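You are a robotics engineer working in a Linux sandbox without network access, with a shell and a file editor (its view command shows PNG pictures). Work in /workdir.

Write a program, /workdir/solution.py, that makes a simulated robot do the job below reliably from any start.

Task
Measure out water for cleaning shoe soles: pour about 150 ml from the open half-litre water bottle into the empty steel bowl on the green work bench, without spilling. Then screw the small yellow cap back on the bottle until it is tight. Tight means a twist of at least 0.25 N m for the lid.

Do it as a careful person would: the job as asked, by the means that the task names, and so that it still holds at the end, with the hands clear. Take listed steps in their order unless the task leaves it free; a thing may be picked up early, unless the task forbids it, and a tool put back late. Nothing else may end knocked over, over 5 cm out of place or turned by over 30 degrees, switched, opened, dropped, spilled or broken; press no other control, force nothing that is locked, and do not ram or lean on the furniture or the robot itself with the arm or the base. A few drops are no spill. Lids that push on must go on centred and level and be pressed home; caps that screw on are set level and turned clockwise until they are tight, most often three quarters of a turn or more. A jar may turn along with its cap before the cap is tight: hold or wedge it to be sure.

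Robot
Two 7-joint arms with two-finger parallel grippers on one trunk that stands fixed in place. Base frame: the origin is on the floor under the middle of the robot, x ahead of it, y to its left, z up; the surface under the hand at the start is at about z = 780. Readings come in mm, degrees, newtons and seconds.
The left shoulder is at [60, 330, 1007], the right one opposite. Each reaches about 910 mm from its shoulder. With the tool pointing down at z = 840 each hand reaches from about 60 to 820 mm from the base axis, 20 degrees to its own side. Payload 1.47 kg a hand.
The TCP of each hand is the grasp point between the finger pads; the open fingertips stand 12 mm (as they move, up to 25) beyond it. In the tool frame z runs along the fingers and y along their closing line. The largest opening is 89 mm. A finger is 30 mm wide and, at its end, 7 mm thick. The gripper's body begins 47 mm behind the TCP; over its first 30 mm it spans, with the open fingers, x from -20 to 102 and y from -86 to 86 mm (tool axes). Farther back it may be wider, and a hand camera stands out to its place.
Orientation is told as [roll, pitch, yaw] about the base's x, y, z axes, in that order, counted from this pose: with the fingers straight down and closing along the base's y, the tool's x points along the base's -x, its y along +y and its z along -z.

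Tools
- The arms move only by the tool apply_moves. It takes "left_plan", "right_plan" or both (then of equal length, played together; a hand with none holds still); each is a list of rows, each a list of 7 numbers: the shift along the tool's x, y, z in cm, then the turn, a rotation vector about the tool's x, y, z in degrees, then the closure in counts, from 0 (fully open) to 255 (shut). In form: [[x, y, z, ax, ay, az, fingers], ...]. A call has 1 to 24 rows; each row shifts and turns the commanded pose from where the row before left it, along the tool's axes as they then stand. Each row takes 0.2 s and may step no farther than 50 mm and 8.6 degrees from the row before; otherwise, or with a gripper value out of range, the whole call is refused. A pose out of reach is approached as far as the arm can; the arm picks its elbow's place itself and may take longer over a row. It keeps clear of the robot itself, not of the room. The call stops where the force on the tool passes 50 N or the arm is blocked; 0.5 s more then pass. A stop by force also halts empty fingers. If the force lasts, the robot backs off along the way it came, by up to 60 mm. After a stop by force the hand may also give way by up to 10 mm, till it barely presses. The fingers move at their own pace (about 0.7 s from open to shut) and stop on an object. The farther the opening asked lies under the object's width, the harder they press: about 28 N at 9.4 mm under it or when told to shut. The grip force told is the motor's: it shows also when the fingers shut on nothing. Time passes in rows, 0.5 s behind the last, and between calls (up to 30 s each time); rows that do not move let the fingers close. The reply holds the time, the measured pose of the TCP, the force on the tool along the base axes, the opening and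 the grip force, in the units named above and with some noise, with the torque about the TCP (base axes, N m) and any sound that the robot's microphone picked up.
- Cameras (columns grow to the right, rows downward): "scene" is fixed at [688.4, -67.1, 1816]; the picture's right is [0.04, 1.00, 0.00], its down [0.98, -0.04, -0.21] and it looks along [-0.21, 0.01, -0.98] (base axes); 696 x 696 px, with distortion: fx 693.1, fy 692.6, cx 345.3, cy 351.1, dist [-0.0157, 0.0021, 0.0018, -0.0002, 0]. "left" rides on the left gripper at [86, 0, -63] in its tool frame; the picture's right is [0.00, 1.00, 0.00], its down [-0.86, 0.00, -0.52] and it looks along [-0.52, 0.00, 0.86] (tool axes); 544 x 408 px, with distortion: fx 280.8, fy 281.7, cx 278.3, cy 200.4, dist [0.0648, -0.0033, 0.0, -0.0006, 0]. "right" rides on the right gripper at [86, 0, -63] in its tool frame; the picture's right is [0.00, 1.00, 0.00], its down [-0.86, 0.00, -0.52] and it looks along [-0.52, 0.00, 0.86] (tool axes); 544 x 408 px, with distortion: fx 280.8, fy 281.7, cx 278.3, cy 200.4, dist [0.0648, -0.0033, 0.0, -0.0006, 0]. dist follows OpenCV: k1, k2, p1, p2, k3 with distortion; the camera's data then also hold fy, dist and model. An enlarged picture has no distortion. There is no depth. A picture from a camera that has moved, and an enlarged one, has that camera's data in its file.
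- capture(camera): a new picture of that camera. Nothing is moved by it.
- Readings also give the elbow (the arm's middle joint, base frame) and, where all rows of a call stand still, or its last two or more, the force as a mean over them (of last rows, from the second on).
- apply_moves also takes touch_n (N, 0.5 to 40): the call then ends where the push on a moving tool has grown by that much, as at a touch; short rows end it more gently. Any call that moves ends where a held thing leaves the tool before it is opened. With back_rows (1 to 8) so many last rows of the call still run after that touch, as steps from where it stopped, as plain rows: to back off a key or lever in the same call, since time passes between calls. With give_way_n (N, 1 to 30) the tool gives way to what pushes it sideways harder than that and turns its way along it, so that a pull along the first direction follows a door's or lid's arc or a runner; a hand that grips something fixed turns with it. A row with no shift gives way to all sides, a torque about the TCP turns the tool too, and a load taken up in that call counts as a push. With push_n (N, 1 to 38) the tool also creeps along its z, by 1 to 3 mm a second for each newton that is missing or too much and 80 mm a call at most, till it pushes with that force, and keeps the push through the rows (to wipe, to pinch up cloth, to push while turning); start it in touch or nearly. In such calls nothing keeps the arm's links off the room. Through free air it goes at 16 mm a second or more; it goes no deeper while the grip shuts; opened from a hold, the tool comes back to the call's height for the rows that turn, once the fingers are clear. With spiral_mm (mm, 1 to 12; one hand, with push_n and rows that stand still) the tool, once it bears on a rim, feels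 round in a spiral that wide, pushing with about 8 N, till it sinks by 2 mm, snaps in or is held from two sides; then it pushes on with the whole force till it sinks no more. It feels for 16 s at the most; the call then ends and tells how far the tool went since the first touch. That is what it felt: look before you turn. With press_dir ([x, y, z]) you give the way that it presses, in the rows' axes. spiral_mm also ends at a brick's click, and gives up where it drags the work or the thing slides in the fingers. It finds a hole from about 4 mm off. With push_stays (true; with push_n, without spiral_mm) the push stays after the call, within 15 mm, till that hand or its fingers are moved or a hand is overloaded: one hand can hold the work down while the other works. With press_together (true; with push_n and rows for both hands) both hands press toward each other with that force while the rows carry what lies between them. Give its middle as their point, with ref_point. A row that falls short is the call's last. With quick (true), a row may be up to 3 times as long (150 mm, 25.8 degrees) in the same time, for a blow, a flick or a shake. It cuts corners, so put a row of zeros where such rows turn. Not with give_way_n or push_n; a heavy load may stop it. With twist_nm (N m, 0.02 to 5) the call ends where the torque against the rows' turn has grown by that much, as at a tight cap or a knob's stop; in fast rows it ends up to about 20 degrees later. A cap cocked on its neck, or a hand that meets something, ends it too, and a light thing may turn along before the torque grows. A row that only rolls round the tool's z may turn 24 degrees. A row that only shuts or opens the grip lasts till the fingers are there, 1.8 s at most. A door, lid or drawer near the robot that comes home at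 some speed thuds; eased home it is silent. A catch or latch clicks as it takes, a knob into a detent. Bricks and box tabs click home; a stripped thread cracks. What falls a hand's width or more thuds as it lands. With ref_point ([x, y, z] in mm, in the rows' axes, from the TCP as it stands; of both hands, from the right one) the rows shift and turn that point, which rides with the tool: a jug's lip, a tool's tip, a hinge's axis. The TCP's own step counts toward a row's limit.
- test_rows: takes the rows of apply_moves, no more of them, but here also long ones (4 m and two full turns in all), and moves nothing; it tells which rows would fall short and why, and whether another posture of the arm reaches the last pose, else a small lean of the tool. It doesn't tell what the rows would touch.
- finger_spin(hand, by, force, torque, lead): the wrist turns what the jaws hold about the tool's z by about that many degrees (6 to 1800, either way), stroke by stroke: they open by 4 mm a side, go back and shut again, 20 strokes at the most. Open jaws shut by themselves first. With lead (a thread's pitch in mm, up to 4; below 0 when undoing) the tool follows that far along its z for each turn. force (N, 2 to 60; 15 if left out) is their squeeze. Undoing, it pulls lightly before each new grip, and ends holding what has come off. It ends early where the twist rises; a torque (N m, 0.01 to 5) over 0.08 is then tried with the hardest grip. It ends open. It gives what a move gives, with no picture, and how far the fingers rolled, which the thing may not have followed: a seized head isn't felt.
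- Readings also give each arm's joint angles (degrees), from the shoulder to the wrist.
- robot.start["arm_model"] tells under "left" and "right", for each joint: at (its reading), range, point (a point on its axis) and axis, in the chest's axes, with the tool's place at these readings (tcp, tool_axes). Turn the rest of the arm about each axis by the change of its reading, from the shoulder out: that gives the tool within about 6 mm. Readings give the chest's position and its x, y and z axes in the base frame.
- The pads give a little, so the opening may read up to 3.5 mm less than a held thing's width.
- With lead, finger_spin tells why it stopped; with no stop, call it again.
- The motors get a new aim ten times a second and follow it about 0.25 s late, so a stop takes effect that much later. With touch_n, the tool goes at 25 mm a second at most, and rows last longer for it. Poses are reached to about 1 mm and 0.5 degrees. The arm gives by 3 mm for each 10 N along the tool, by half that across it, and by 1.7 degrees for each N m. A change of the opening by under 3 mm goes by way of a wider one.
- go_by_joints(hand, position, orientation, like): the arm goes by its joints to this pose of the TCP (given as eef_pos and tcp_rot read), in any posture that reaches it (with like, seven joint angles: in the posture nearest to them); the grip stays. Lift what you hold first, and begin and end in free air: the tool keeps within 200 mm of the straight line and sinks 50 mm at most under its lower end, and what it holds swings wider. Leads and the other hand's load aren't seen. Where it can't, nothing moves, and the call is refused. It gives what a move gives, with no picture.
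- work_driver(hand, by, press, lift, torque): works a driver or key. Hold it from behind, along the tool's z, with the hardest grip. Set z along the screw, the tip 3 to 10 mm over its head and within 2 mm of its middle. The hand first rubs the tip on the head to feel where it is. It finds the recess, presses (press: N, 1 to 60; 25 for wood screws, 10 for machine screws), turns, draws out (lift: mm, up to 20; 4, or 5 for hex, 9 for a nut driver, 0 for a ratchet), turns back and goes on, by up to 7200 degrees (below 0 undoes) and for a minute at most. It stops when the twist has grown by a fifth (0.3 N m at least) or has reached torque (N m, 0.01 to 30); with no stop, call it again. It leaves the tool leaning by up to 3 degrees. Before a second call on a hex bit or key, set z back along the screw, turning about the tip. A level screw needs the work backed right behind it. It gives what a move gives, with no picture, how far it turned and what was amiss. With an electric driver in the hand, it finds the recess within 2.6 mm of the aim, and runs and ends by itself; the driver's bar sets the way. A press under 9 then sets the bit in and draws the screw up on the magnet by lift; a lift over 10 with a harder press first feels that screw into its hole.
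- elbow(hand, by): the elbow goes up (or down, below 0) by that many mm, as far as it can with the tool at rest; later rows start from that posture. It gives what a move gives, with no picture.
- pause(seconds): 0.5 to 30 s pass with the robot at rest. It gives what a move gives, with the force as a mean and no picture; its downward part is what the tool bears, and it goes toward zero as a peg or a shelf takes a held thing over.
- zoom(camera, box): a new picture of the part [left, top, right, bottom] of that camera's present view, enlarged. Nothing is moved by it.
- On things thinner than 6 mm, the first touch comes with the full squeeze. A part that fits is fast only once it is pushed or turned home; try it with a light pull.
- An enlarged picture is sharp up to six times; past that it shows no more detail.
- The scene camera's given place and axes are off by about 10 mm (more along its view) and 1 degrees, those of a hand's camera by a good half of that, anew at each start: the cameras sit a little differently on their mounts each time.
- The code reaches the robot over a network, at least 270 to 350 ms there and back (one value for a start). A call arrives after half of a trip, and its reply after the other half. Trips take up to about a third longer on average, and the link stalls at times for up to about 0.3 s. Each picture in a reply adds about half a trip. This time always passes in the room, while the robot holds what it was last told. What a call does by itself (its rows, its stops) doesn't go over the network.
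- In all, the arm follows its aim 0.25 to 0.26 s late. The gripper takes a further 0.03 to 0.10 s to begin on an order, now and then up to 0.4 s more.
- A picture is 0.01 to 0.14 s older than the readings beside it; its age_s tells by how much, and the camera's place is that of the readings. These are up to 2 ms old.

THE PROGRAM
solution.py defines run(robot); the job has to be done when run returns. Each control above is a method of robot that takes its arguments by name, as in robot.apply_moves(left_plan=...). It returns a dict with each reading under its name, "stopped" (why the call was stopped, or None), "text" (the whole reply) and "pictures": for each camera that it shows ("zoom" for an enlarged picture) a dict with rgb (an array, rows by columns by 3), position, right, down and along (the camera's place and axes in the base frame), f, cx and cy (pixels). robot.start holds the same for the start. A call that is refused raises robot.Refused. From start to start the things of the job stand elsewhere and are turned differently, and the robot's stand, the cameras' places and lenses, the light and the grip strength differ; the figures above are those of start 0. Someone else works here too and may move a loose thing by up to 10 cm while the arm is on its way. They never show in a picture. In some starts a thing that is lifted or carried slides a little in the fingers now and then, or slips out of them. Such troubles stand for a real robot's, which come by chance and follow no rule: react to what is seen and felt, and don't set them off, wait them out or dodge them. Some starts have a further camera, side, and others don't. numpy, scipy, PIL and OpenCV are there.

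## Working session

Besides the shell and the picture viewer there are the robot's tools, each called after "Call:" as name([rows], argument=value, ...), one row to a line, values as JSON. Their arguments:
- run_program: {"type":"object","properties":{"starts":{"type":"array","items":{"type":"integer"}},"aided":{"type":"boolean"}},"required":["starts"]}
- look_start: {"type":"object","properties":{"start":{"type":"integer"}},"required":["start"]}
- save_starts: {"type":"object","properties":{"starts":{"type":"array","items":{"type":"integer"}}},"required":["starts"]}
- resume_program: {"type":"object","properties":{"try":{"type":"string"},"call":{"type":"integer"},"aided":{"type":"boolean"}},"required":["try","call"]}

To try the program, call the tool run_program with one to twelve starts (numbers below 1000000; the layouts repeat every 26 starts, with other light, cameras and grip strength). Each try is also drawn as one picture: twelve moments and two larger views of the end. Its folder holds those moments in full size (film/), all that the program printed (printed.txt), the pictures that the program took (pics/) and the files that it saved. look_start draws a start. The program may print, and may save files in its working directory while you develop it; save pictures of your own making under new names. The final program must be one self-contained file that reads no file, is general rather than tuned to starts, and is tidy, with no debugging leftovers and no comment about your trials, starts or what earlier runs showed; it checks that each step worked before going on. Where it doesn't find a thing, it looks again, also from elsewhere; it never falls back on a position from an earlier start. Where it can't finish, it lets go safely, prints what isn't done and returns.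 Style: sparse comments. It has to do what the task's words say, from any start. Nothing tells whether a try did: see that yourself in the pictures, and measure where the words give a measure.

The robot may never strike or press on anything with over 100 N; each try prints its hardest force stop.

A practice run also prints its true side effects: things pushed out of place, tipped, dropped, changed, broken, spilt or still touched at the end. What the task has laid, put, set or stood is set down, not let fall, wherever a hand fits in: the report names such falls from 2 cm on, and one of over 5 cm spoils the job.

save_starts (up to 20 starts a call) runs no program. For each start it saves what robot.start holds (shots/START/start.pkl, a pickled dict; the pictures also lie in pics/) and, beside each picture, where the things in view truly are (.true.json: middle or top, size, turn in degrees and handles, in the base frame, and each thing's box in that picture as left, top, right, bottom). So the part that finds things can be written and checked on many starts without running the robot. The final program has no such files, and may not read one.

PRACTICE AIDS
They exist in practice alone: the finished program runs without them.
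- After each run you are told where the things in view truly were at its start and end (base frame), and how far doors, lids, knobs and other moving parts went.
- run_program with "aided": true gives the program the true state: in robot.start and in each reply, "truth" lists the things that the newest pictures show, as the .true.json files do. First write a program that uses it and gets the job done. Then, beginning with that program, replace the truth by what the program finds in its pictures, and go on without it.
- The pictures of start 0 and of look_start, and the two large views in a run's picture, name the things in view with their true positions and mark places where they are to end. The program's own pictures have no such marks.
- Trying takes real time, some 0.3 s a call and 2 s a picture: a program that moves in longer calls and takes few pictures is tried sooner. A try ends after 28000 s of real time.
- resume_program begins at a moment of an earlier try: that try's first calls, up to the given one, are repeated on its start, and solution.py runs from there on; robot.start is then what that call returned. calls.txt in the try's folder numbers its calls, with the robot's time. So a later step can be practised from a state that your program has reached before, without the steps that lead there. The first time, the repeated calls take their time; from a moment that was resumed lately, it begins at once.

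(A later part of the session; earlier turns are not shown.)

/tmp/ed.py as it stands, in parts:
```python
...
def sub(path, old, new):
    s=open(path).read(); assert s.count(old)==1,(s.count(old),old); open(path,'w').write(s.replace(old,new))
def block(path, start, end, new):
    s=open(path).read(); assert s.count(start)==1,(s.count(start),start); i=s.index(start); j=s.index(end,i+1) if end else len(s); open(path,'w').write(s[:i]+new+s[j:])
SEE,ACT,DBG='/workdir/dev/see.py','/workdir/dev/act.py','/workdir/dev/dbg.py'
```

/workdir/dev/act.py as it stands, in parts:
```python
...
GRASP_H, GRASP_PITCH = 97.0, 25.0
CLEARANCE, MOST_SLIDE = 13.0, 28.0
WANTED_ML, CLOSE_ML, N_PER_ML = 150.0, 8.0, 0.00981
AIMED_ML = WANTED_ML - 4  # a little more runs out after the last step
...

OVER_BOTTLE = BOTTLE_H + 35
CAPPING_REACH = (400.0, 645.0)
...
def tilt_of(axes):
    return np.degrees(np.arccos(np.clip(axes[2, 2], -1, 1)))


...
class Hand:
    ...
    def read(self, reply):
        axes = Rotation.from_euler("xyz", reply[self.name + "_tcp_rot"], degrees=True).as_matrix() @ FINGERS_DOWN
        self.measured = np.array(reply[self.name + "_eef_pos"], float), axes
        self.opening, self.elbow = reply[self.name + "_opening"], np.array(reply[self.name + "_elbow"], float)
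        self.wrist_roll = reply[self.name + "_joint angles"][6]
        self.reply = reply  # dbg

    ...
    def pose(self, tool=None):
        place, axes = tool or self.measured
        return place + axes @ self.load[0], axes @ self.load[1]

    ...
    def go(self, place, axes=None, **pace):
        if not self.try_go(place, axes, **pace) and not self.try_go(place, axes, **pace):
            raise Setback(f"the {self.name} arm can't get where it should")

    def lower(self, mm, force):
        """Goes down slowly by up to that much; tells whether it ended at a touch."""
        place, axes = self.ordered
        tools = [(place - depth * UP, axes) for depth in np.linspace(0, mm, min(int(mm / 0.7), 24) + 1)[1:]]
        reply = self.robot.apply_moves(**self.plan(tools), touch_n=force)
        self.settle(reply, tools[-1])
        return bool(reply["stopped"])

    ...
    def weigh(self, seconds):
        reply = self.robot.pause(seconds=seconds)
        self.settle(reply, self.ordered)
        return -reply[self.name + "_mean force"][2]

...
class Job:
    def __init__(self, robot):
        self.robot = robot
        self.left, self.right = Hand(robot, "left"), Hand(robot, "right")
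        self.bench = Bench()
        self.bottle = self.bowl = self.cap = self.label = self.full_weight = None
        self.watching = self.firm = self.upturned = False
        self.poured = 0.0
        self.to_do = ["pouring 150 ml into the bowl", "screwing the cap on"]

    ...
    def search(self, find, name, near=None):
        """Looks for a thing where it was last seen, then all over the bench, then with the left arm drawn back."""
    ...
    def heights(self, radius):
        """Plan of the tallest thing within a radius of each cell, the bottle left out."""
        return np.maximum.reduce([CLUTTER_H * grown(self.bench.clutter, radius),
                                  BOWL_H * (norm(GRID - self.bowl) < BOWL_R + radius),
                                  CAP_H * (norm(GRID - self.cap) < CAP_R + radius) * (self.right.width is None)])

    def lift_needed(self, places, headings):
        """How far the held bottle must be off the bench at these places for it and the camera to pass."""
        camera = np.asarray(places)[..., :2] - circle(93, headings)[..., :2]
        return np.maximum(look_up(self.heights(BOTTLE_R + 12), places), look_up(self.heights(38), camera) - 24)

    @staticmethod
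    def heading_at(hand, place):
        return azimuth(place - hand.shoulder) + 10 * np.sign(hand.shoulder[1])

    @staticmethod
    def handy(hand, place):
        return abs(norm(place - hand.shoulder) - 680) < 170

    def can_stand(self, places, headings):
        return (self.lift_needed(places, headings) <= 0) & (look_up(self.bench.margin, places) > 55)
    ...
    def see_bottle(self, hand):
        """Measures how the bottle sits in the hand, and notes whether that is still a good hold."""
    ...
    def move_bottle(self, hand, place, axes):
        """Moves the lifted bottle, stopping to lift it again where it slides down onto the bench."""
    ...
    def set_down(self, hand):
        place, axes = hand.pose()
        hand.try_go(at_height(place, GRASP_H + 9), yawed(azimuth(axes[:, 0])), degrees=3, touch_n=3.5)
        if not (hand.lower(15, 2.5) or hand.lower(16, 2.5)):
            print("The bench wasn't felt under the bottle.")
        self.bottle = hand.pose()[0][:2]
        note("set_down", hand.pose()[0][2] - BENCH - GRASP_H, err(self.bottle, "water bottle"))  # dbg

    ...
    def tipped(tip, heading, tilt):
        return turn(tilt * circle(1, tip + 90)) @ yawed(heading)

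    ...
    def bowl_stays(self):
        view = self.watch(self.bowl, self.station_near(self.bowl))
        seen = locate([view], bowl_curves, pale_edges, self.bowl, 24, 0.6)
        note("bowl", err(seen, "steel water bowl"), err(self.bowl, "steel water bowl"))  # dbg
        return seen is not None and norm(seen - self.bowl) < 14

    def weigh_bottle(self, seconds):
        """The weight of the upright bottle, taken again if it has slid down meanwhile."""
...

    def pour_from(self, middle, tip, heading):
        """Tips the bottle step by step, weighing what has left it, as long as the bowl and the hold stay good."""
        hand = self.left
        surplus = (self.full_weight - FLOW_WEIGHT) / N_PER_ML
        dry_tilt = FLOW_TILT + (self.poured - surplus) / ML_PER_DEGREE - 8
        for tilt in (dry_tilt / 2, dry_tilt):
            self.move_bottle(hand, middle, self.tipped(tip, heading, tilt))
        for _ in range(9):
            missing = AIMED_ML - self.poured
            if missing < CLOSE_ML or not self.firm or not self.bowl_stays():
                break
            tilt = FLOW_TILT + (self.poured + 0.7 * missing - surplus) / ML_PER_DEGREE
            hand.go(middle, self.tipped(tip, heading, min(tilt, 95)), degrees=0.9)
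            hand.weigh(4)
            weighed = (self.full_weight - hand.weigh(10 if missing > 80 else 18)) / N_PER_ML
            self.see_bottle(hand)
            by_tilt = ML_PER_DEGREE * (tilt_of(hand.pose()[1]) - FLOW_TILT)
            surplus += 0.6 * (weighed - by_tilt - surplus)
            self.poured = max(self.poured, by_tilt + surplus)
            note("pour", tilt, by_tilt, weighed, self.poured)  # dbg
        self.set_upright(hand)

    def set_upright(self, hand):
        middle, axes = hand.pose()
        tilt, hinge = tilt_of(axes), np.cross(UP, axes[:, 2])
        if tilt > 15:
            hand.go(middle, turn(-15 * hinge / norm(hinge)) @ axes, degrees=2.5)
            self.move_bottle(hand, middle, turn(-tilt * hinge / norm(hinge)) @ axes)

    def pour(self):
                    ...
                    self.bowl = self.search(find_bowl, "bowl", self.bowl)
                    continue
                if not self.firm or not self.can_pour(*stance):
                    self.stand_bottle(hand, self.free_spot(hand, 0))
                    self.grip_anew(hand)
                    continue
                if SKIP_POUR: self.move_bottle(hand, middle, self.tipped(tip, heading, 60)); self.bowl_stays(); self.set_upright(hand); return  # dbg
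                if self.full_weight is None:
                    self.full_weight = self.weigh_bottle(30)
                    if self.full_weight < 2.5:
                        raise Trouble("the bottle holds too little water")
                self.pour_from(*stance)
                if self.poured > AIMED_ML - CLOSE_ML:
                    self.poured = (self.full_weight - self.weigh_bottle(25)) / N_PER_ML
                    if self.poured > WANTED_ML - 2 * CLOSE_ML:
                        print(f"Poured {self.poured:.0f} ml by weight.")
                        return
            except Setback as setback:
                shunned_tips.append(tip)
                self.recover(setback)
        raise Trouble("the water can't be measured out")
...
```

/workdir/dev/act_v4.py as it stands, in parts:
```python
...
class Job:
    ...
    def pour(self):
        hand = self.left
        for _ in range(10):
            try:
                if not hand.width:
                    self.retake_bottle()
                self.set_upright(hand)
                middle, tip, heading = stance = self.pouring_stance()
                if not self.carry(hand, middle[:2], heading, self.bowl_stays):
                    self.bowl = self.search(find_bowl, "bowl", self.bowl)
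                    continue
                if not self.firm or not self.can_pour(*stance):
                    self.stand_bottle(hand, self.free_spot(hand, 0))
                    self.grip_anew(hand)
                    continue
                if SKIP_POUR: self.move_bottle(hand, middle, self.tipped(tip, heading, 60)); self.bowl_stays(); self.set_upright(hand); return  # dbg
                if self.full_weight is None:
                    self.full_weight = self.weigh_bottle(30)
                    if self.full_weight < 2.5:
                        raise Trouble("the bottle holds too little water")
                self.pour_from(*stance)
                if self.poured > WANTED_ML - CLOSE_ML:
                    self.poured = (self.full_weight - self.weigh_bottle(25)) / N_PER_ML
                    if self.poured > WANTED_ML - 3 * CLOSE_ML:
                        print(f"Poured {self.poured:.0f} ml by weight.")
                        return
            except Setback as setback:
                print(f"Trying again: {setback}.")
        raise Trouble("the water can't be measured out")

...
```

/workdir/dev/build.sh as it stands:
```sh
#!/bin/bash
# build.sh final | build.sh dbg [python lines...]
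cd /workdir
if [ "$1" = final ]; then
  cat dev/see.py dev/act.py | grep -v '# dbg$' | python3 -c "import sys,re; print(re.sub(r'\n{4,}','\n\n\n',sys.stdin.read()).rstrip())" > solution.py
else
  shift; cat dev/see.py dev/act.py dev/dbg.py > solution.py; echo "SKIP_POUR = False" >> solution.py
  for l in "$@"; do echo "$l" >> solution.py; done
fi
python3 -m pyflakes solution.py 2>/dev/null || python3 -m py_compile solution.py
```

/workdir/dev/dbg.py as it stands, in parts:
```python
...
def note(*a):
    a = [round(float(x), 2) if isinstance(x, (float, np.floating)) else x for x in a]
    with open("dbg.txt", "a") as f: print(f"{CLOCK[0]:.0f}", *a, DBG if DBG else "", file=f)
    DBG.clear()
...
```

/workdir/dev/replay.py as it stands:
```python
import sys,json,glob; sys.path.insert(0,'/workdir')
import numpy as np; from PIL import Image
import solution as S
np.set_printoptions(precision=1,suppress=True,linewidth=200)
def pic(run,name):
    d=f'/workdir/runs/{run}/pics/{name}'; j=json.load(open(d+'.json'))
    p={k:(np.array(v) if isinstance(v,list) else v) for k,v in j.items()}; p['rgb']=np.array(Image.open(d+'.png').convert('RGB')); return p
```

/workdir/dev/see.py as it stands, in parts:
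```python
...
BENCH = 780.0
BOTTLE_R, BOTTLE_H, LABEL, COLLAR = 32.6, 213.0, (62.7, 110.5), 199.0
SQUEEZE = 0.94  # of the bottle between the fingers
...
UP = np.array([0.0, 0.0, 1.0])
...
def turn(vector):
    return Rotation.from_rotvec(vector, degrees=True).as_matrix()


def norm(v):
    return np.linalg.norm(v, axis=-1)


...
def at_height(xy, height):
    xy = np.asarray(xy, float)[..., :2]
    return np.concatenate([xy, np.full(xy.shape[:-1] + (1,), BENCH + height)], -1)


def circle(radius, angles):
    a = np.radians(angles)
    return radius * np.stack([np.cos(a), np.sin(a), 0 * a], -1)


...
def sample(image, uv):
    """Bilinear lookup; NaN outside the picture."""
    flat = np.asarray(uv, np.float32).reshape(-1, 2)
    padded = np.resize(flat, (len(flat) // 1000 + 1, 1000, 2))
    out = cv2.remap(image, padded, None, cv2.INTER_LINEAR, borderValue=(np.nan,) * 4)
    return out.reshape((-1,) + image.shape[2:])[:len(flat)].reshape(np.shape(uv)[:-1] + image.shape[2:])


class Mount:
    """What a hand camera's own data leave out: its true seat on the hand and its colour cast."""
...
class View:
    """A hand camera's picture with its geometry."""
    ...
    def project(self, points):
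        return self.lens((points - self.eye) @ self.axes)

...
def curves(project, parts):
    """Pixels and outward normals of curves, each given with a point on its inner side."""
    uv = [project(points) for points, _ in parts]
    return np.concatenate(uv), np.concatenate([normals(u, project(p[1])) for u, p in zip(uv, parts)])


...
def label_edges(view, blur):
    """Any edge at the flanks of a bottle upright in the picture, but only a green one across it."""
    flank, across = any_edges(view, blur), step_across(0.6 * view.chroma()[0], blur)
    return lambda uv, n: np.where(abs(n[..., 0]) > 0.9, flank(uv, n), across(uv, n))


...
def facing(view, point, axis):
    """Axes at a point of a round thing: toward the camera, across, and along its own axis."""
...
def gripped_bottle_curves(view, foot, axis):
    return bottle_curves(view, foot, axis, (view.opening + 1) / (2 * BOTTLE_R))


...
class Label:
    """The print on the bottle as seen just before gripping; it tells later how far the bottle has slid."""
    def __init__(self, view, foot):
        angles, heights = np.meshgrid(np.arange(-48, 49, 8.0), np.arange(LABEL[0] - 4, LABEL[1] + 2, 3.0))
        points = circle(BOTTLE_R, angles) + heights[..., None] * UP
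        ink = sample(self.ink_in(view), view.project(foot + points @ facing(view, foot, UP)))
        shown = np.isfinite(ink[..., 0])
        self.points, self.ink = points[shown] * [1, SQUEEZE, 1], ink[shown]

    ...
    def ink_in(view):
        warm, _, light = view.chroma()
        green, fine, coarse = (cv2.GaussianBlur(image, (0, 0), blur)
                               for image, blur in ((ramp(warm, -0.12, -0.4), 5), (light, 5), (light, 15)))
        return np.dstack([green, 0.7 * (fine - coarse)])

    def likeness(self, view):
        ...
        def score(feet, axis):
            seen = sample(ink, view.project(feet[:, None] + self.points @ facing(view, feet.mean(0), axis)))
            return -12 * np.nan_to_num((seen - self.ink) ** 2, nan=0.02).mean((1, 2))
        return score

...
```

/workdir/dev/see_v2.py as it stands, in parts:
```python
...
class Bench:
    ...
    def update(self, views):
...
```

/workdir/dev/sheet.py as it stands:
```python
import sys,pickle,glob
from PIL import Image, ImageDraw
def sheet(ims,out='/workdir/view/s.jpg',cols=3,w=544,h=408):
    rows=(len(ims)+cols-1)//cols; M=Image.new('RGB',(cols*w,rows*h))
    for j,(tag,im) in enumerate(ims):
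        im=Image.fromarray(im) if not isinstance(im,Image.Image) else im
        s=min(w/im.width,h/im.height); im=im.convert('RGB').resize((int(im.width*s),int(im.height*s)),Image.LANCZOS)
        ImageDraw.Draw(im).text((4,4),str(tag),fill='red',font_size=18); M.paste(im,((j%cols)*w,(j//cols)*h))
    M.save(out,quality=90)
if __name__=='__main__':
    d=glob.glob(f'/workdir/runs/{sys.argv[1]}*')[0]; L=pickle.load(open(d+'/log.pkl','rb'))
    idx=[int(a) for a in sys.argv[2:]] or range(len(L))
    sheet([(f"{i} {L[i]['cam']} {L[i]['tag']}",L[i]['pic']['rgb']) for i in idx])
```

View /workdir/view/s.jpg

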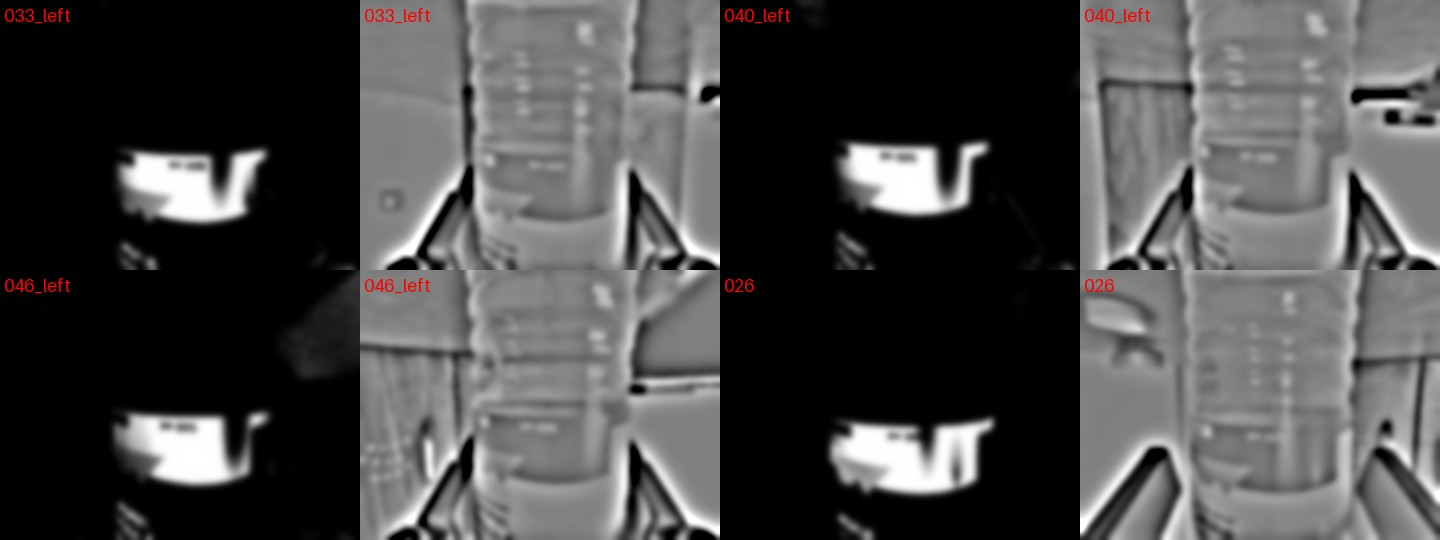

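```bash
cd /workdir && nproc && ls runs/*/shots.pkl | wc -l && cat > dev/t_margin.py <<'E'
import os; os.environ['OMP_NUM_THREADS']=os.environ['OPENBLAS_NUM_THREADS']='1'
import sys,glob,time; sys.path[:0]=['/workdir/dev']
import numpy as np, pickle, cv2, see as S
from multiprocessing import Pool
cv2.setNumThreads(1)
def shots(p):
    with open(p,'rb') as f:
        while True:
            try: yield pickle.load(f)
            except EOFError: return
def view(e):
    m=S.Mount(); vars(m).update(e['mount']); v=S.View(e['pic'],m,e['opening']); v.clear[:]=1; return v
def template(v,foot):
    a,h=np.meshgrid(np.arange(-48,49,8.0),np.arange(S.LABEL[0]-4,S.LABEL[1]+48,3.0))
    p=S.circle(S.BOTTLE_R,a)+h[...,None]*S.UP
    ink=S.sample(S.Label.ink_in(v),v.project(foot+p@S.facing(v,foot,S.UP)))
    bare=h>S.LABEL[1]+3; ink[bare]=0; ok=np.isfinite(ink[...,0])
    return p[ok]*[1,S.SQUEEZE,1],ink[ok],bare[ok]
UPS=np.arange(-62,12,2.)
def scores(v,first,T):
    P,I,B=T; place,axes=v.tcp+v.tool@first[0],v.tool@first[1]
    sh=np.stack(np.meshgrid(np.arange(-9,25,3.),(0,),UPS),-1).reshape(-1,3); up=sh[:,2]; sh=sh@axes.T
    foot=place-97*axes[:,2]; blur=max(1,.55*v.focal[0]/S.norm(foot-v.eye)); rough=S.label_edges(v,1.5*blur); ink=S.Label.ink_in(v); out=[]
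    for t in range(-36,37,4):
        R=S.turn(v.tool[:,1]*t); f,ax=v.tcp+R@(foot-v.tcp),R@axes[:,2]
        parts=S.gripped_bottle_curves(v,f,ax); uv=v.project(np.concatenate([p[0] for p in parts])+sh[:,None])
        e=np.tanh(4*np.nan_to_num(rough(uv,S.curves(v.project,parts)[1]))).mean(1)
        d=(S.sample(ink,v.project((f+sh)[:,None]+P@S.facing(v,(f+sh).mean(0),ax)))-I)**2
        n=(~B).sum()*2
        out.append(np.c_[f+sh+106.5*ax,np.tile(ax,(len(sh),1)),up,e,np.nansum(d[:,~B],(1,2))/n,np.isnan(d[:,~B]).sum((1,2))/n,np.nansum(d[:,B,0],1)/n,np.nansum(d[:,B,1],1)/n,np.isnan(d[:,B]).sum((1,2))/n].astype(np.float32))
    return np.concatenate(out)
def one(d):
    out=[]; T=None; c=None
    for e in shots(d+'/shots.pkl'):
        if e['tag']=='close_in': c=e; T=None
        if e['tag']=='see_bottle' and c is not None and e['cam']==c['cam'] and 'water bottle' in e['truth']:
            if T is None:
                v=view(c); first=e['load']; T=template(v,S.at_height(v.tcp+v.tool@first[0],0))
            t=e['truth']['water bottle']
            out.append((d[5:],round(e['t']),np.array(t['centre'],float),t['tilt'],scores(view(e),first,T)))
    return out
if __name__=='__main__':
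    ds=[d for p in sys.argv[1:] for d in sorted(glob.glob('runs/'+p)) if os.path.exists(d+'/shots.pkl')]
    R=[r for o in Pool(int(os.cpu_count())).imap_unordered(one,ds) for r in o]
    pickle.dump(R,open('/tmp/margin.pkl','wb')); print(len(ds),len(R))
E
time timeout 560 python3 dev/t_margin.py '026*' '029*' '031*' '034*' '035*' '036*'
```

```text
2
113
40 774
real	3m46.078s
user	7m2.857s
sys	0m17.275s
```

```bash
cd /workdir && cat > /tmp/m2.py <<'E'
import pickle,numpy as np
R=pickle.load(open('/tmp/margin.pkl','rb'))
V={'now':lambda s:s[:,7]-12*(s[:,8]+.02*s[:,9]),
   'bare green':lambda s:s[:,7]-12*(s[:,8]+.02*s[:,9]+s[:,10]),
   'uniform':lambda s:s[:,7]-12*(s[:,8]+.02*s[:,9]+s[:,10]+s[:,11]+.02*s[:,12]),
   'uniform .03':lambda s:s[:,7]-12*(s[:,8]+.03*s[:,9]+s[:,10]+s[:,11]+.03*s[:,12]),
   'bare green .04':lambda s:s[:,7]-12*(s[:,8]+.04*s[:,9]+s[:,10]),
   }
for name,f in V.items():
    M=[]
    for d,t,c,tilt,s in R:
        sc=f(s); along=((s[:,:3]-c)*s[:,3:6]).sum(1); dist=np.linalg.norm(s[:,:3]-c,axis=1)
        good=(abs(along)<6)&(dist<14); bad=abs(along)>12
        if not good.any(): continue
        b=sc.argmax()
        M.append((sc[good].max()-sc[bad].max(),d,t,int(s[good][sc[good].argmax(),6]),int(s[bad][sc[bad].argmax(),6]),along[b],np.degrees(np.arccos(min(1,s[b,5])))-tilt))
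    m=np.array([x[0] for x in M]); print(name,len(m),'neg',(m<0).sum(),'pct',np.percentile(m,[0,1,5,25,50]).round(2),'along sd',np.std([x[5] for x in M]).round(2),'tilt sd',np.std([x[6] for x in M]).round(2))
    for x in sorted(M)[:7]: print('   ',round(x[0],2),*x[1:5])
E
python3 /tmp/m2.py
```

```text
now 774 neg 0 pct [0.04 0.07 0.13 0.2  0.25] along sd 1.37 tilt sd 1.64
    0.04 026_start69 240 -28 8
    0.04 036_start118 98 -16 -60
    0.05 036_start122 50 -2 -60
    0.06 035_start118 89 -2 -62
    0.06 035_start118 92 -2 -62
    0.06 035_start114 70 -4 -14
    0.07 036_start118 121 -22 -62
bare green 774 neg 0 pct [0.04 0.1  0.14 0.23 0.27] along sd 1.37 tilt sd 1.61
    0.04 026_start69 240 -28 8
    0.06 035_start114 70 -4 -14
    0.07 026_start66 244 0 -12
    0.07 035_start114 64 -4 -14
    0.08 035_start114 86 -4 -14
    0.08 026_start69 251 -28 10
    0.09 026_start69 243 -26 10
uniform 774 neg 0 pct [0.05 0.08 0.14 0.18 0.24] along sd 1.37 tilt sd 1.67
    0.05 034_start121 296 0 -22
    0.06 036_start122 50 -2 -28
    0.06 035_start114 70 -4 -14
    0.06 026_start66 244 0 -12
    0.07 035_start114 64 -4 -14
    0.07 035_start118 92 -2 -62
    0.07 035_start114 86 -4 -14
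uniform .03 774 neg 4 pct [-0.03  0.02  0.06  0.12  0.19] along sd 2.14 tilt sd 2.98
    -0.03 034_start121 296 0 -22
    -0.02 036_start122 50 -2 -28
    -0.02 034_start121 225 0 -24
    -0.0 034_start121 93 2 -24
    0.01 034_start121 42 -2 -22
    0.01 036_start114 83 -16 -32
    0.01 034_start121 123 -2 -24
bare green .04 774 neg 0 pct [0.04 0.09 0.15 0.23 0.28] along sd 1.38 tilt sd 1.63
    0.04 026_start69 240 -28 8
    0.05 026_start66 244 0 -12
    0.06 035_start114 70 -4 -14
    0.07 035_start114 64 -4 -14
    0.07 034_start115 250 0 -12
    0.08 035_start114 86 -4 -14
    0.08 026_start69 251 -28 10
```

```bash
cd /workdir && cp dev/see.py dev/see_v6.py && cp dev/act.py dev/act_v6.py && cat dev/ed.py && for d in runs/034_*; do echo $d $(grep stance $d/dbg.txt | tail -1 | cut -c1-70); grep -B2 -E " pour " $d/dbg.txt | grep -E "see_bottle| pour " | cut -c1-130; done
```

```text
import re
def sub(path, old, new):
    s=open(path).read(); assert s.count(old)==1,(s.count(old),old); open(path,'w').write(s.replace(old,new))
def block(path, start, end, new):
    s=open(path).read(); assert s.count(start)==1,(s.count(start),start); i=s.index(start); j=s.index(end,i+1) if end else len(s); open(path,'w').write(s[:i]+new+s[j:])
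SEE,ACT,DBG='/workdir/dev/see.py','/workdir/dev/act.py','/workdir/dev/dbg.py'
runs/034_start104 56 stance [335.1 38.6 890. ] 92.56 2.56 5.0 5.0
140 see_bottle True [ 0.1  1.  -1.1  1.7] [-0.1 -1.6 -0.9] 83.69 84 [0.66]
140 pour 83.72 110.56 112.13 109.06 
167 see_bottle True [ 0.2  1.  -1.2  1.8] [ 0.2 -0.8 -1.1] 84.87 85 [0.66]
167 pour 85.09 134.68 134.56 134.0 
194 see_bottle True [ 0.2  1.  -1.2  1.8] [ 0.4 -1.  -0.8] 85.78 86 [0.64]
194 pour 85.42 153.41 161.06 157.73 
runs/034_start105 36 stance [891.4 60.5 890. ] 101.13 11.13 15.0 5.0
120 see_bottle True [-1.7 -0.5 -1.2  0.7] [-1.3 -0.7  0.5] 83.56 84 [0.64]
120 pour 83.52 107.78 109.07 107.74 
148 see_bottle True [ 1.2 -0.6 -1.7  2.9] [ 2.  -1.4  0. ] 85.03 85 [0.57]
148 pour 85.0 137.98 143.73 141.42 
175 see_bottle True [ 0.9 -0.6 -1.5  2.6] [ 1.4 -1.   0.5] 85.22 85 [0.54]
175 pour 85.32 141.78 145.77 145.55 
runs/034_start113 27 stance [814.5 365.5 890. ] 132.74 42.74 5.0 5.0
118 see_bottle True [-2.8 -0.1 -1.4  0.6] [-2.8 -3.6 -0.4] 83.28 83 [0.66]
118 pour 83.47 102.15 101.94 101.61 
146 see_bottle True [-2.8 -0.1 -1.4  0.7] [-3.  -4.3  0.1] 84.73 85 [0.69]
146 pour 84.94 131.89 132.52 132.05 
173 see_bottle True [-2.8 -0.1 -1.4  0.7] [-2.8 -4.4  0.2] 85.35 85 [0.66]
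173 pour 85.35 144.61 151.89 149.04 
runs/034_start114 41 stance [777.2 390.8 890. ] 135.4 45.4 5.0 5.0
115 see_bottle True [-1.5 -0.  -0.9  0.1] [-0.7 -2.3  0. ] 83.17 83 [0.79]
115 pour 83.47 99.88 86.65 91.53 
143 see_bottle True [-1.5 -0.  -0.9  0.1] [-0.7 -2.4  0.4] 85.44 85 [0.79]
143 pour 85.17 146.32 158.0 149.99 
runs/034_start115 28 stance [755.9 98.2 890. ] 111.93 21.93 5.0 5.0
115 see_bottle True [ -3.2   0.  -17.1   0.1] [-1.6 -0.6 -0.7] 83.48 83 [0.9]
115 pour 83.47 106.16 98.88 101.38 
142 see_bottle True [ -3.2   0.  -17.1   0.1] [-2.1 -0.7 -0.8] 85.32 85 [0.88]
142 pour 85.14 143.95 147.81 144.35 
runs/034_start121 32 stance [941.7 253.3 890. ] 114.13 24.13 25.0 5.0
123 see_bottle True [-1.6 -0.7 -0.2  0.2] [-2.3 -1.9  1. ] 83.13 83 [0.8]
123 pour 83.22 99.06 117.23 111.59 
151 see_bottle True [-1.6 -0.6 -0.2  0.1] [-2.7 -1.6  0.4] 84.37 85 [0.76]
151 pour 84.44 124.4 142.71 140.4 
179 see_bottle True [-1.6 -0.6 -0.2  0.1] [-2.2 -1.3  0.5] 84.38 85 [0.76]
179 pour 84.7 124.63 143.73 142.49 
runs/034_start122 87 stance [789.1 200.4 890. ] 120.17 30.17 5.0 5.0
181 see_bottle True [ -2.7   0.4 -17.    1.4] [-1.8 -1.4 -0.7] 83.7 84 [0.86]
181 pour 83.72 110.62 115.19 110.92 
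208 see_bottle True [ -2.8   0.4 -17.    1.4] [-2.2 -1.9 -0.6] 85.02 85 [0.86]
208 pour 85.03 137.71 127.42 131.65 
236 see_bottle True [ -2.8   0.5 -17.    1.4] [-2.1 -1.2 -0.2] 85.87 86 [0.88]
236 pour 85.64 155.26 148.83 148.98 
runs/034_start125 30 stance [840.5 -94.4 890. ] 90.4 0.4 15.0 5.0
125 see_bottle True [  4.9   0.1 -15.3   2.1] [-2.3 -0.6 -1. ] 83.68 83 [0.76]
125 pour 83.62 110.27 94.8 99.36 
153 see_bottle True [  4.9   0.1 -15.3   2.1] [-2.3 -1.5 -0.8] 85.24 85 [0.76]
153 pour 85.41 142.19 139.65 136.3 
180 see_bottle True [  4.9   0.  -15.1   1.8] [-2.5 -1.4 -1.1] 85.95 86 [0.79]
180 pour 85.7 156.73 161.06 156.97 
```

```bash
cd /workdir && python3 - <<'E'
import sys; sys.path.insert(0,'dev')
from ed import *
block(SEE,"        angles, heights = np.meshgrid(np.arange(-48, 49, 8.0)","    @staticmethod\n    def ink_in",
'''        angles, heights = np.meshgrid(np.arange(-48, 49, 8.0), np.arange(LABEL[0] - 4, LABEL[1] + 48, 3.0))
        points = circle(BOTTLE_R, angles) + heights[..., None] * UP
        ink = sample(self.ink_in(view), view.project(foot + points @ facing(view, foot, UP)))
        bare = heights > LABEL[1] + 3
        shown = np.isfinite(ink[..., 0]) & ~bare
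        points *= [1, SQUEEZE, 1]
        self.points, self.ink, self.bare_points = points[shown], ink[shown], points[bare][::2]

''')
sub(SEE,'''            seen = sample(ink, view.project(feet[:, None] + self.points @ facing(view, feet.mean(0), axis)))
            return -12 * np.nan_to_num((seen - self.ink) ** 2, nan=0.02).mean((1, 2))
''','''            frame = facing(view, feet.mean(0), axis)
            seen, bare = (sample(ink, view.project(feet[:, None] + points @ frame))
                          for points in (self.points, self.bare_points))
            misprint = np.nan_to_num((seen - self.ink) ** 2, nan=0.02).mean((1, 2))
            return -12 * (misprint + np.nansum(bare[..., 0] ** 2, 1) / len(self.points))
''')
sub(ACT,'''        if not (hand.lower(15, 2.5) or hand.lower(16, 2.5)):
            print("The bench wasn't felt under the bottle.")
''','''        room = hand.measured[0][2] - (BENCH + GRASP_H - 14)
        if not any(hand.lower(15, 2.5) for _ in np.arange(0, max(room, 1), 15)):
            print("The bench wasn't felt under the bottle.")
''')
E
dev/build.sh final; python3 /tmp/r138.py 2>&1 | head -9; sed -n 25,50p runs/037_start137/calls.txt | tr '\n' ';'
```

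```text
tcp [698.6 -58.  877.3]
[701.5 -59.1]
load [-1.1  0.   3. ]
030_left True [-1.4  0.1 -1.1  0.2] [699.9 -58.5 888.7] 0.0
033_left True [-1.6  0.1 -1.1  0.3] [721.4  37.6 889.5] 0.0
040_left True [-2.   0.2 -3.2  0.5] [732.9  93.2 887.9] 0.0
046_left True [-1.9  0.2 -3.3  0.3] [746.1 149.1 888.2] 0.0
tcp [744.9 148.8 878.8]
[744.2 149.9]
25 42.3 s capture;26 46.5 s apply_moves;27 46.8 s capture;28 49.0 s capture;29 49.6 s test_rows;30 80.5 s pause;31 80.9 s capture;32 85.9 s apply_moves;33 86.3 s capture;34 91.5 s apply_moves;35 91.8 s capture;36 94.1 s capture;37 99.6 s apply_moves;38 104.5 s pause;39 115.4 s pause;40 115.9 s capture;41 118.1 s capture;42 120.0 s apply_moves;43 124.8 s pause;44 143.7 s pause;45 144.1 s capture;46 146.1 s capture;47 148.1 s apply_moves;48 153.0 s pause;49 171.8 s pause;50 172.2 s capture;
```

```bash
cd /workdir && cat > solution.py <<'E'
import numpy as np
from scipy.spatial.transform import Rotation as R
def run(robot):
    def cam():
        p=robot.capture(camera="left")["pictures"]["left"]
        return R.from_matrix(np.array([p["right"],p["down"],p["along"]],float).T)
    def rd(r): return R.from_euler("xyz",r["left_tcp_rot"],degrees=True)
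    r=robot.pause(seconds=1); c0=cam(); r0=rd(r)
    tool=r0.as_matrix()@np.diag([-1.,1,-1]); h=tool[:,2]*[1,1,0]; h/=np.linalg.norm(h)
    if abs(np.degrees(np.arcsin(tool[2,1])))<5: print("not tipped")
    hinge=-h; ht=hinge@tool
    def show(tag,r): print(tag,round(float((cam()*c0.inv()).as_rotvec(degrees=True)@hinge),2),round(float((rd(r)*r0.inv()).as_rotvec(degrees=True)@hinge),2),r["left_tcp_rot"],r["left_joint angles"])
    for i in range(3): show("pause",robot.pause(seconds=2))
    for i in range(2): show("zero",robot.apply_moves(left_plan=[[0,0,0,0,0,0,255]]*2))
    for i in range(12):
        robot.apply_moves(left_plan=[[0,0,0,*map(float,0.2*ht),255]]); show(round(.2*(i+1),1),robot.pause(seconds=2))
    for i in range(4):
        robot.apply_moves(left_plan=[[0,0,0,*map(float,0.3*ht),255]]*3); show(round(2.4+.9*(i+1),1),robot.pause(seconds=2))
E
```

```text
(no output)
```

Call:
resume_program(try="037_start137", call=34, aided=true)

```text
start 137: the program ran to its end; ended at 184 s after 60 calls; force stops 0; side effects: bottle tipped; bottle is still touched; picture: runs/038_start137/film.png
truly, at the start (base frame, mm): water bottle middle [818.0, -110.0, 886.0], turned -38.0 degrees; steel water bowl middle [735.0, 160.0, 813.0], turned -136.0 degrees
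truly, at the end (base frame, mm): water bottle middle [745.0, 33.0, 891.0], turned 12.0 degrees; steel water bowl middle [735.0, 160.0, 813.0], turned -136.0 degrees; right bench drawer middle [706.0, -137.0, 662.0], slid to 0.0 (shut 0.0, open 330.0); lid middle [670.0, -230.0, 786.0], turned -90.0 degrees; right small cupboard door middle [1074.0, -69.0, 1002.0], turned to 0.0 degrees (shut 0.0, open 112.0); sole brush middle [888.0, -330.0, 797.0], turned -70.0 degrees; left small cupboard door middle [1074.0, 209.0, 1002.0], turned to 0.0 degrees (shut 0.0, open 112.0); middle bench drawer middle [706.0, 370.0, 662.0], slid to 0.0 (shut 0.0, open 330.0)
truly, parts that move: left small cupboard door turns from 0 (shut) to 112 (open) degrees: 0 at the start, 0 to 0 on the way, 0 at the end; right bench drawer slides from 0 (shut) to 330 (open) mm: 0 at the start, 0 to 0 on the way, 0 at the end; right small cupboard door turns from 0 (shut) to 112 (open) degrees: 0 at the start, 0 to 0 on the way, 0 at the end; middle bench drawer slides from 0 (shut) to 330 (open) mm: 0 at the start, 0 to 0 on the way, 0 at the end
pause 0.0 0.0 [-81.9, -18.0, 80.2] [21.5, 40.8, 8.6, 97.7, -149.7, 46.2, 46.8]
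pause 0.0 0.0 [-81.9, -18.0, 80.2] [21.5, 40.8, 8.6, 97.7, -149.7, 46.2, 46.8]
pause 0.0 0.0 [-81.9, -18.0, 80.2] [21.5, 40.8, 8.6, 97.7, -149.7, 46.2, 46.8]
zero 0.0 0.0 [-81.9, -18.0, 80.2] [21.5, 40.8, 8.6, 97.7, -149.7, 46.2, 46.8]
zero 0.0 0.0 [-81.9, -18.0, 80.2] [21.5, 40.8, 8.6, 97.7, -149.7, 46.2, 46.8]
0.2 0.35 0.3 [-81.9, -17.7, 80.2] [21.5, 40.8, 8.7, 97.7, -149.8, 46.3, 47.2]
0.4 0.34 0.3 [-81.9, -17.7, 80.2] [21.5, 40.9, 8.7, 97.7, -149.9, 46.3, 47.2]
0.6 0.71 0.7 [-82.0, -17.3, 80.3] [21.4, 41.0, 8.8, 97.7, -150.0, 46.4, 47.6]
0.8 1.19 1.18 [-81.5, -16.8, 80.1] [21.2, 40.8, 8.9, 97.4, -149.7, 45.6, 47.6]
1.0 1.2 1.18 [-81.5, -16.8, 80.1] [21.2, 40.7, 8.9, 97.5, -149.8, 45.6, 47.7]
1.2 1.53 1.49 [-81.6, -16.5, 80.1] [21.1, 40.7, 9.0, 97.5, -149.9, 45.6, 48.1]
1.4 1.54 1.49 [-81.6, -16.5, 80.1] [21.1, 40.7, 9.0, 97.5, -149.9, 45.6, 48.1]
1.6 1.87 1.89 [-81.6, -16.1, 80.1] [21.0, 40.8, 9.1, 97.6, -150.0, 45.7, 48.5]
1.8 1.87 1.89 [-81.6, -16.1, 80.1] [21.0, 40.8, 9.1, 97.6, -150.0, 45.7, 48.5]
2.0 2.21 2.19 [-81.7, -15.8, 80.2] [21.0, 41.0, 9.2, 97.4, -150.1, 45.8, 48.8]
2.2 2.21 2.19 [-81.7, -15.8, 80.2] [21.0, 41.0, 9.2, 97.4, -150.1, 45.8, 48.8]
2.4 2.54 2.49 [-81.7, -15.5, 80.2] [20.9, 41.1, 9.3, 97.2, -150.1, 45.8, 49.1]
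3.3 3.42 3.39 [-81.8, -14.6, 80.2] [20.7, 41.1, 9.5, 97.4, -150.5, 45.9, 50.1]
4.2 4.3 4.3 [-82.0, -13.7, 80.2] [20.4, 41.0, 9.7, 97.5, -150.9, 46.0, 51.1]
5.1 5.34 5.28 [-81.6, -12.7, 80.1] [20.1, 40.9, 9.9, 97.5, -151.0, 45.5, 52.0]
6.0 6.25 6.19 [-81.8, -11.8, 80.2] [19.9, 41.0, 10.2, 97.8, -151.4, 45.8, 53.1]
```

```bash
cd /workdir && dev/build.sh final; cat > dev/t_pour.py <<'E'
import glob,re,sys,numpy as np
rows=[];fin=[]
for k,d in enumerate([d for p in sys.argv[1:] for d in sorted(glob.glob('/workdir/runs/'+p))]):
    try: L=open(d+'/dbg.txt').read().splitlines()
    except OSError: continue
    W=[float(l.split()[2]) for l in L if l.split()[1:2]==['weight']]; P=[]; tilt=None
    for l in L:
        w=l.split()
        if w[1:2]==['see_bottle']:
            m=re.search(r'\] ([\d.]+) \d+ ',l); tilt=m and float(m[1])
        if w[1:2]==['pour'] and tilt: P.append((int(w[0]),tilt,float(w[4])))
    if not P or len(W)<2: continue
    print(d[14:],W[0],[(t,round(v)) for _,t,v in P],round((W[0]-W[-1])/.00981))
    for i,(t,a,v) in enumerate(P): rows.append((k,i,a,v+(4.12-W[0])/.00981))
    fin.append((k,W[0],P[-1][1],(4.12-W[-1])/.00981,P[-1][2]+(4.12-W[0])/.00981))
R=np.array(rows); F=np.array(fin)
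print('full weight',F[:,1].mean().round(3),F[:,1].std().round(3),len(F))
x=R[:,2]-R[:,2].mean(); xc=R[:,2].copy(); yc=R[:,3].copy()
for k in set(R[:,0]): m=R[:,0]==k; xc[m]-=xc[m].mean(); yc[m]-=yc[m].mean()
s=xc@yc/(xc@xc); print('slope within starts',s.round(2),'resid',(yc-s*xc).std().round(2),'zero at',(R[:,2].mean()-R[:,3].mean()/s).round(2),'mean tilt',R[:,2].mean().round(2),R[:,3].mean().round(1))
print('final - last',(F[:,3]-F[:,4]).mean().round(1),(F[:,3]-F[:,4]).std().round(1))
off=F[:,3]-s*(F[:,2]-85); print('final at 85 deg',off.mean().round(1),off.std().round(1),'corr with full',np.corrcoef(off,F[:,1])[0,1].round(2))
E
python3 dev/t_pour.py '026*' '029*' '031*' '034*'
```

```text
026_start64 4.13 [(83.16, 100), (84.83, 134), (85.58, 154)] 147
026_start65 4.11 [(83.27, 100), (84.87, 136), (85.5, 149)] 151
026_start66 4.14 [(82.96, 103), (84.59, 141), (84.91, 145)] 157
026_start67 4.17 [(82.9, 92), (84.87, 149)] 150
026_start68 4.12 [(83.11, 104), (84.29, 129), (85.32, 144)] 151
026_start69 4.07 [(83.46, 98), (84.8, 132), (85.89, 161)] 163
026_start70 4.08 [(83.35, 88), (85.13, 140), (85.78, 145)] 141
026_start71 4.12 [(83.2, 108), (84.67, 137), (85.56, 153)] 156
031_start89 4.11 [(83.71, 115), (85.1, 148)] 148
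031_start90 4.12 [(83.69, 117), (84.69, 133), (85.18, 138), (85.8, 159)] 162
031_start91 4.17 [(83.28, 105), (84.96, 147), (85.37, 152)] 146
031_start92 4.11 [(83.42, 98), (85.26, 136), (85.69, 157)] 159
034_start104 4.08 [(83.69, 112), (84.87, 135), (85.78, 161)] 164
034_start105 4.12 [(83.56, 109), (85.03, 144), (85.22, 146)] 154
034_start113 4.13 [(83.28, 102), (84.73, 133), (85.35, 152)] 145
034_start114 4.13 [(83.17, 87), (85.44, 158)] 160
034_start115 4.13 [(83.48, 99), (85.32, 148)] 156
034_start121 4.18 [(83.13, 117), (84.37, 143), (84.38, 144)] 149
034_start122 4.08 [(83.7, 115), (85.02, 127), (85.87, 149)] 149
034_start125 4.1 [(83.68, 95), (85.24, 140), (85.95, 161)] 159
full weight 4.12 0.029 20
slope within starts 23.29 resid 4.23 zero at 78.94 mean tilt 84.53 130.2
final - last 1.6 5.1
final at 85 deg 143.2 8.0 corr with full 0.29
```

```bash
cd /workdir && cat > /tmp/mc.py <<'E'
import numpy as np
rng=np.random.default_rng(0)
def noise(T): return rng.normal()*.5/np.sqrt(10*T)/.00981
def sim(full_T,share,T1,T2,close,gain,creep,aim=150,least=7):
    off=rng.normal()*7; sl=23.3*(1+.06*rng.normal()); e0=noise(full_T); ph=rng.uniform(0,.35)
    vol=lambda t:140+off+sl*(t-84.9)
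    q=lambda c:np.floor((c+rng.normal()*.06+.17-ph)/.35)*.35+ph
    surplus=e0; poured=0; t=70; true=0; n=0; time=full_T
    for _ in range(9):
        miss=aim-poured
        if miss<close: break
        want=78.9+(poured+max(share*miss,least)-surplus)/23.3
        if creep:
            for c in want+np.arange(-.3,.5,.15):
                t=max(t,q(c))
                if t>want-.17: break
        else: t=max(t,q(want+rng.normal()*.2))
        T=T1 if miss>80 else T2; true=vol(t); n+=1; time+=T+10
        w=true-1.5+e0+noise(T); bt=23.3*(t-78.9)
        surplus+=gain*(w-bt-surplus); poured=max(poured,bt+surplus)
    return true,n,time
for a in [(30,.7,10,18,8,.6,0,146,0),(30,.7,10,18,6,.6,1),(60,.7,12,25,6,.6,1),(60,.7,15,30,6,.6,1),(60,.75,15,30,6,.6,1),(60,.65,15,30,6,.6,1),(60,.7,15,30,6,.7,1),(60,.7,15,30,6,.5,1),(60,.7,15,30,6,.6,0),(90,.7,15,30,6,.6,1)]:
    r=np.array([sim(*a) for _ in range(4000)]); print(a,r.mean(0).round(1),r[:,0].std().round(1),(abs(r[:,0]-150)>10).mean().round(3),(abs(r[:,0]-150)>15).mean().round(4))
E
python3 /tmp/mc.py
```

```text
(30, 0.7, 10, 18, 8, 0.6, 0, 146, 0) [145.2   3.1 109.4] 5.7 0.181 0.0288
(30, 0.7, 10, 18, 6, 0.6, 1) [149.8   3.3 114. ] 4.6 0.03 0.0012
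(60, 0.7, 12, 25, 6, 0.6, 1) [149.8   3.3 162.5] 3.9 0.008 0.0
(60, 0.7, 15, 30, 6, 0.6, 1) [149.9   3.3 176.7] 3.8 0.005 0.0
(60, 0.75, 15, 30, 6, 0.6, 1) [149.8   2.9 162.9] 3.9 0.008 0.0002
(60, 0.65, 15, 30, 6, 0.6, 1) [149.7   3.6 188.6] 3.8 0.008 0.0
(60, 0.7, 15, 30, 6, 0.7, 1) [149.8   3.3 176.1] 3.9 0.008 0.0
(60, 0.7, 15, 30, 6, 0.5, 1) [149.6   3.3 177.3] 3.8 0.009 0.0
(60, 0.7, 15, 30, 6, 0.6, 0) [151.2   3.4 181.1] 5.1 0.06 0.0107
(90, 0.7, 15, 30, 6, 0.6, 1) [149.8   3.3 206.6] 3.7 0.004 0.0002
```

```bash
cd /workdir && python3 - <<'E'
import sys; sys.path.insert(0,'dev')
from ed import *
block(ACT,"WANTED_ML, CLOSE_ML, N_PER_ML =","OVER_BOTTLE =",
'''WANTED_ML, CLOSE_ML, N_PER_ML = 150.0, 6.0, 0.00981
FLOW_WEIGHT, FLOW_TILT, ML_PER_DEGREE = 4.12, 78.9, 23.3  # a bottle of this weight begins to pour at this tilt
JERK = 0.35  # the least that a joint turns

''')
sub(ACT,"        self.poured = 0.0\n","        self.poured = self.surplus = 0.0\n")
block(ACT,"    def pour_from(self","    def set_upright(self",
'''    def tip_to(self, middle, tip, heading, tilt):
        """Creeps up to a tilt from below, reading it on the way."""
        for order in tilt + JERK * np.linspace(-1, 1, 5):
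            self.left.go(middle, self.tipped(tip, heading, order), degrees=0.9)
            note("tip_to", tilt, order, tilt_of(self.left.pose()[1]))  # dbg
            if tilt_of(self.left.pose()[1]) > tilt - JERK / 2:
                break

    def tilt_for(self, ml):
        return min(FLOW_TILT + (ml - self.surplus) / ML_PER_DEGREE, 95)

    def pour_from(self, middle, tip, heading):
        """Tips the bottle step by step, weighing what has left it, as long as the bowl and the hold stay good."""
        hand, dry_tilt = self.left, self.tilt_for(self.poured) - 8.5
        for tilt in (dry_tilt / 2, dry_tilt):
            self.move_bottle(hand, middle, self.tipped(tip, heading, tilt))
        for _ in range(9):
            missing = WANTED_ML - self.poured
            if missing < CLOSE_ML or not self.firm or not self.bowl_stays():
                break
            self.tip_to(middle, tip, heading, self.tilt_for(self.poured + max(0.7 * missing, CLOSE_ML)))
            hand.weigh(4)
            weighed = (self.full_weight - hand.weigh(12 if missing > 80 else 25)) / N_PER_ML
            self.see_bottle(hand)
            by_tilt = ML_PER_DEGREE * (tilt_of(hand.pose()[1]) - FLOW_TILT)
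            self.surplus += 0.6 * (weighed - by_tilt - self.surplus)
            self.poured = max(self.poured, by_tilt + self.surplus)
            note("pour", tilt_of(hand.pose()[1]), by_tilt, weighed, self.poured)  # dbg
        self.set_upright(hand)

''')
sub(ACT,'''                    self.full_weight = self.weigh_bottle(30)
''','''                    self.full_weight = np.mean([self.weigh_bottle(30) for _ in range(2)])
                    self.surplus = (self.full_weight - FLOW_WEIGHT) / N_PER_ML
''')
sub(ACT,"if self.poured > AIMED_ML - CLOSE_ML:","if self.poured > WANTED_ML - CLOSE_ML:")
open(DBG,'a').write('''def REF_TEST():
    """weighs the bottle for longer after the pour"""
    pour = Job.pour
    def p(self):
        pour(self); w = np.mean([self.left.weigh(30) for _ in range(2)]); note("REF", (4.12 - w) / N_PER_ML, (self.full_weight - w) / N_PER_ML)
    Job.pour = p
''')
E
grep -n AIMED dev/act.py; dev/build.sh dbg "REF_TEST()"; sed -n '/def pour(self)/,/Taking the cap/p' dev/act.py
```

```text
    def pour(self):
        hand, tip, shunned_tips = self.left, np.nan, []
        for _ in range(10):
            try:
                if not hand.width:
                    self.retake_bottle()
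                self.set_upright(hand)
                middle, tip, heading = stance = self.pouring_stance(np.array(shunned_tips))
                if not self.carry(hand, middle[:2], heading, self.bowl_stays):
                    self.bowl = self.search(find_bowl, "bowl", self.bowl)
                    continue
                if not self.firm or not self.can_pour(*stance):
                    self.stand_bottle(hand, self.free_spot(hand, 0))
                    self.grip_anew(hand)
                    continue
                if SKIP_POUR: self.move_bottle(hand, middle, self.tipped(tip, heading, 60)); self.bowl_stays(); self.set_upright(hand); return  # dbg
                if self.full_weight is None:
                    self.full_weight = np.mean([self.weigh_bottle(30) for _ in range(2)])
                    self.surplus = (self.full_weight - FLOW_WEIGHT) / N_PER_ML
                    if self.full_weight < 2.5:
                        raise Trouble("the bottle holds too little water")
                self.pour_from(*stance)
                if self.poured > WANTED_ML - CLOSE_ML:
                    self.poured = (self.full_weight - self.weigh_bottle(25)) / N_PER_ML
                    if self.poured > WANTED_ML - 2 * CLOSE_ML:
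                        print(f"Poured {self.poured:.0f} ml by weight.")
                        return
            except Setback as setback:
                shunned_tips.append(tip)
                self.recover(setback)
        raise Trouble("the water can't be measured out")

    # Taking the cap
```

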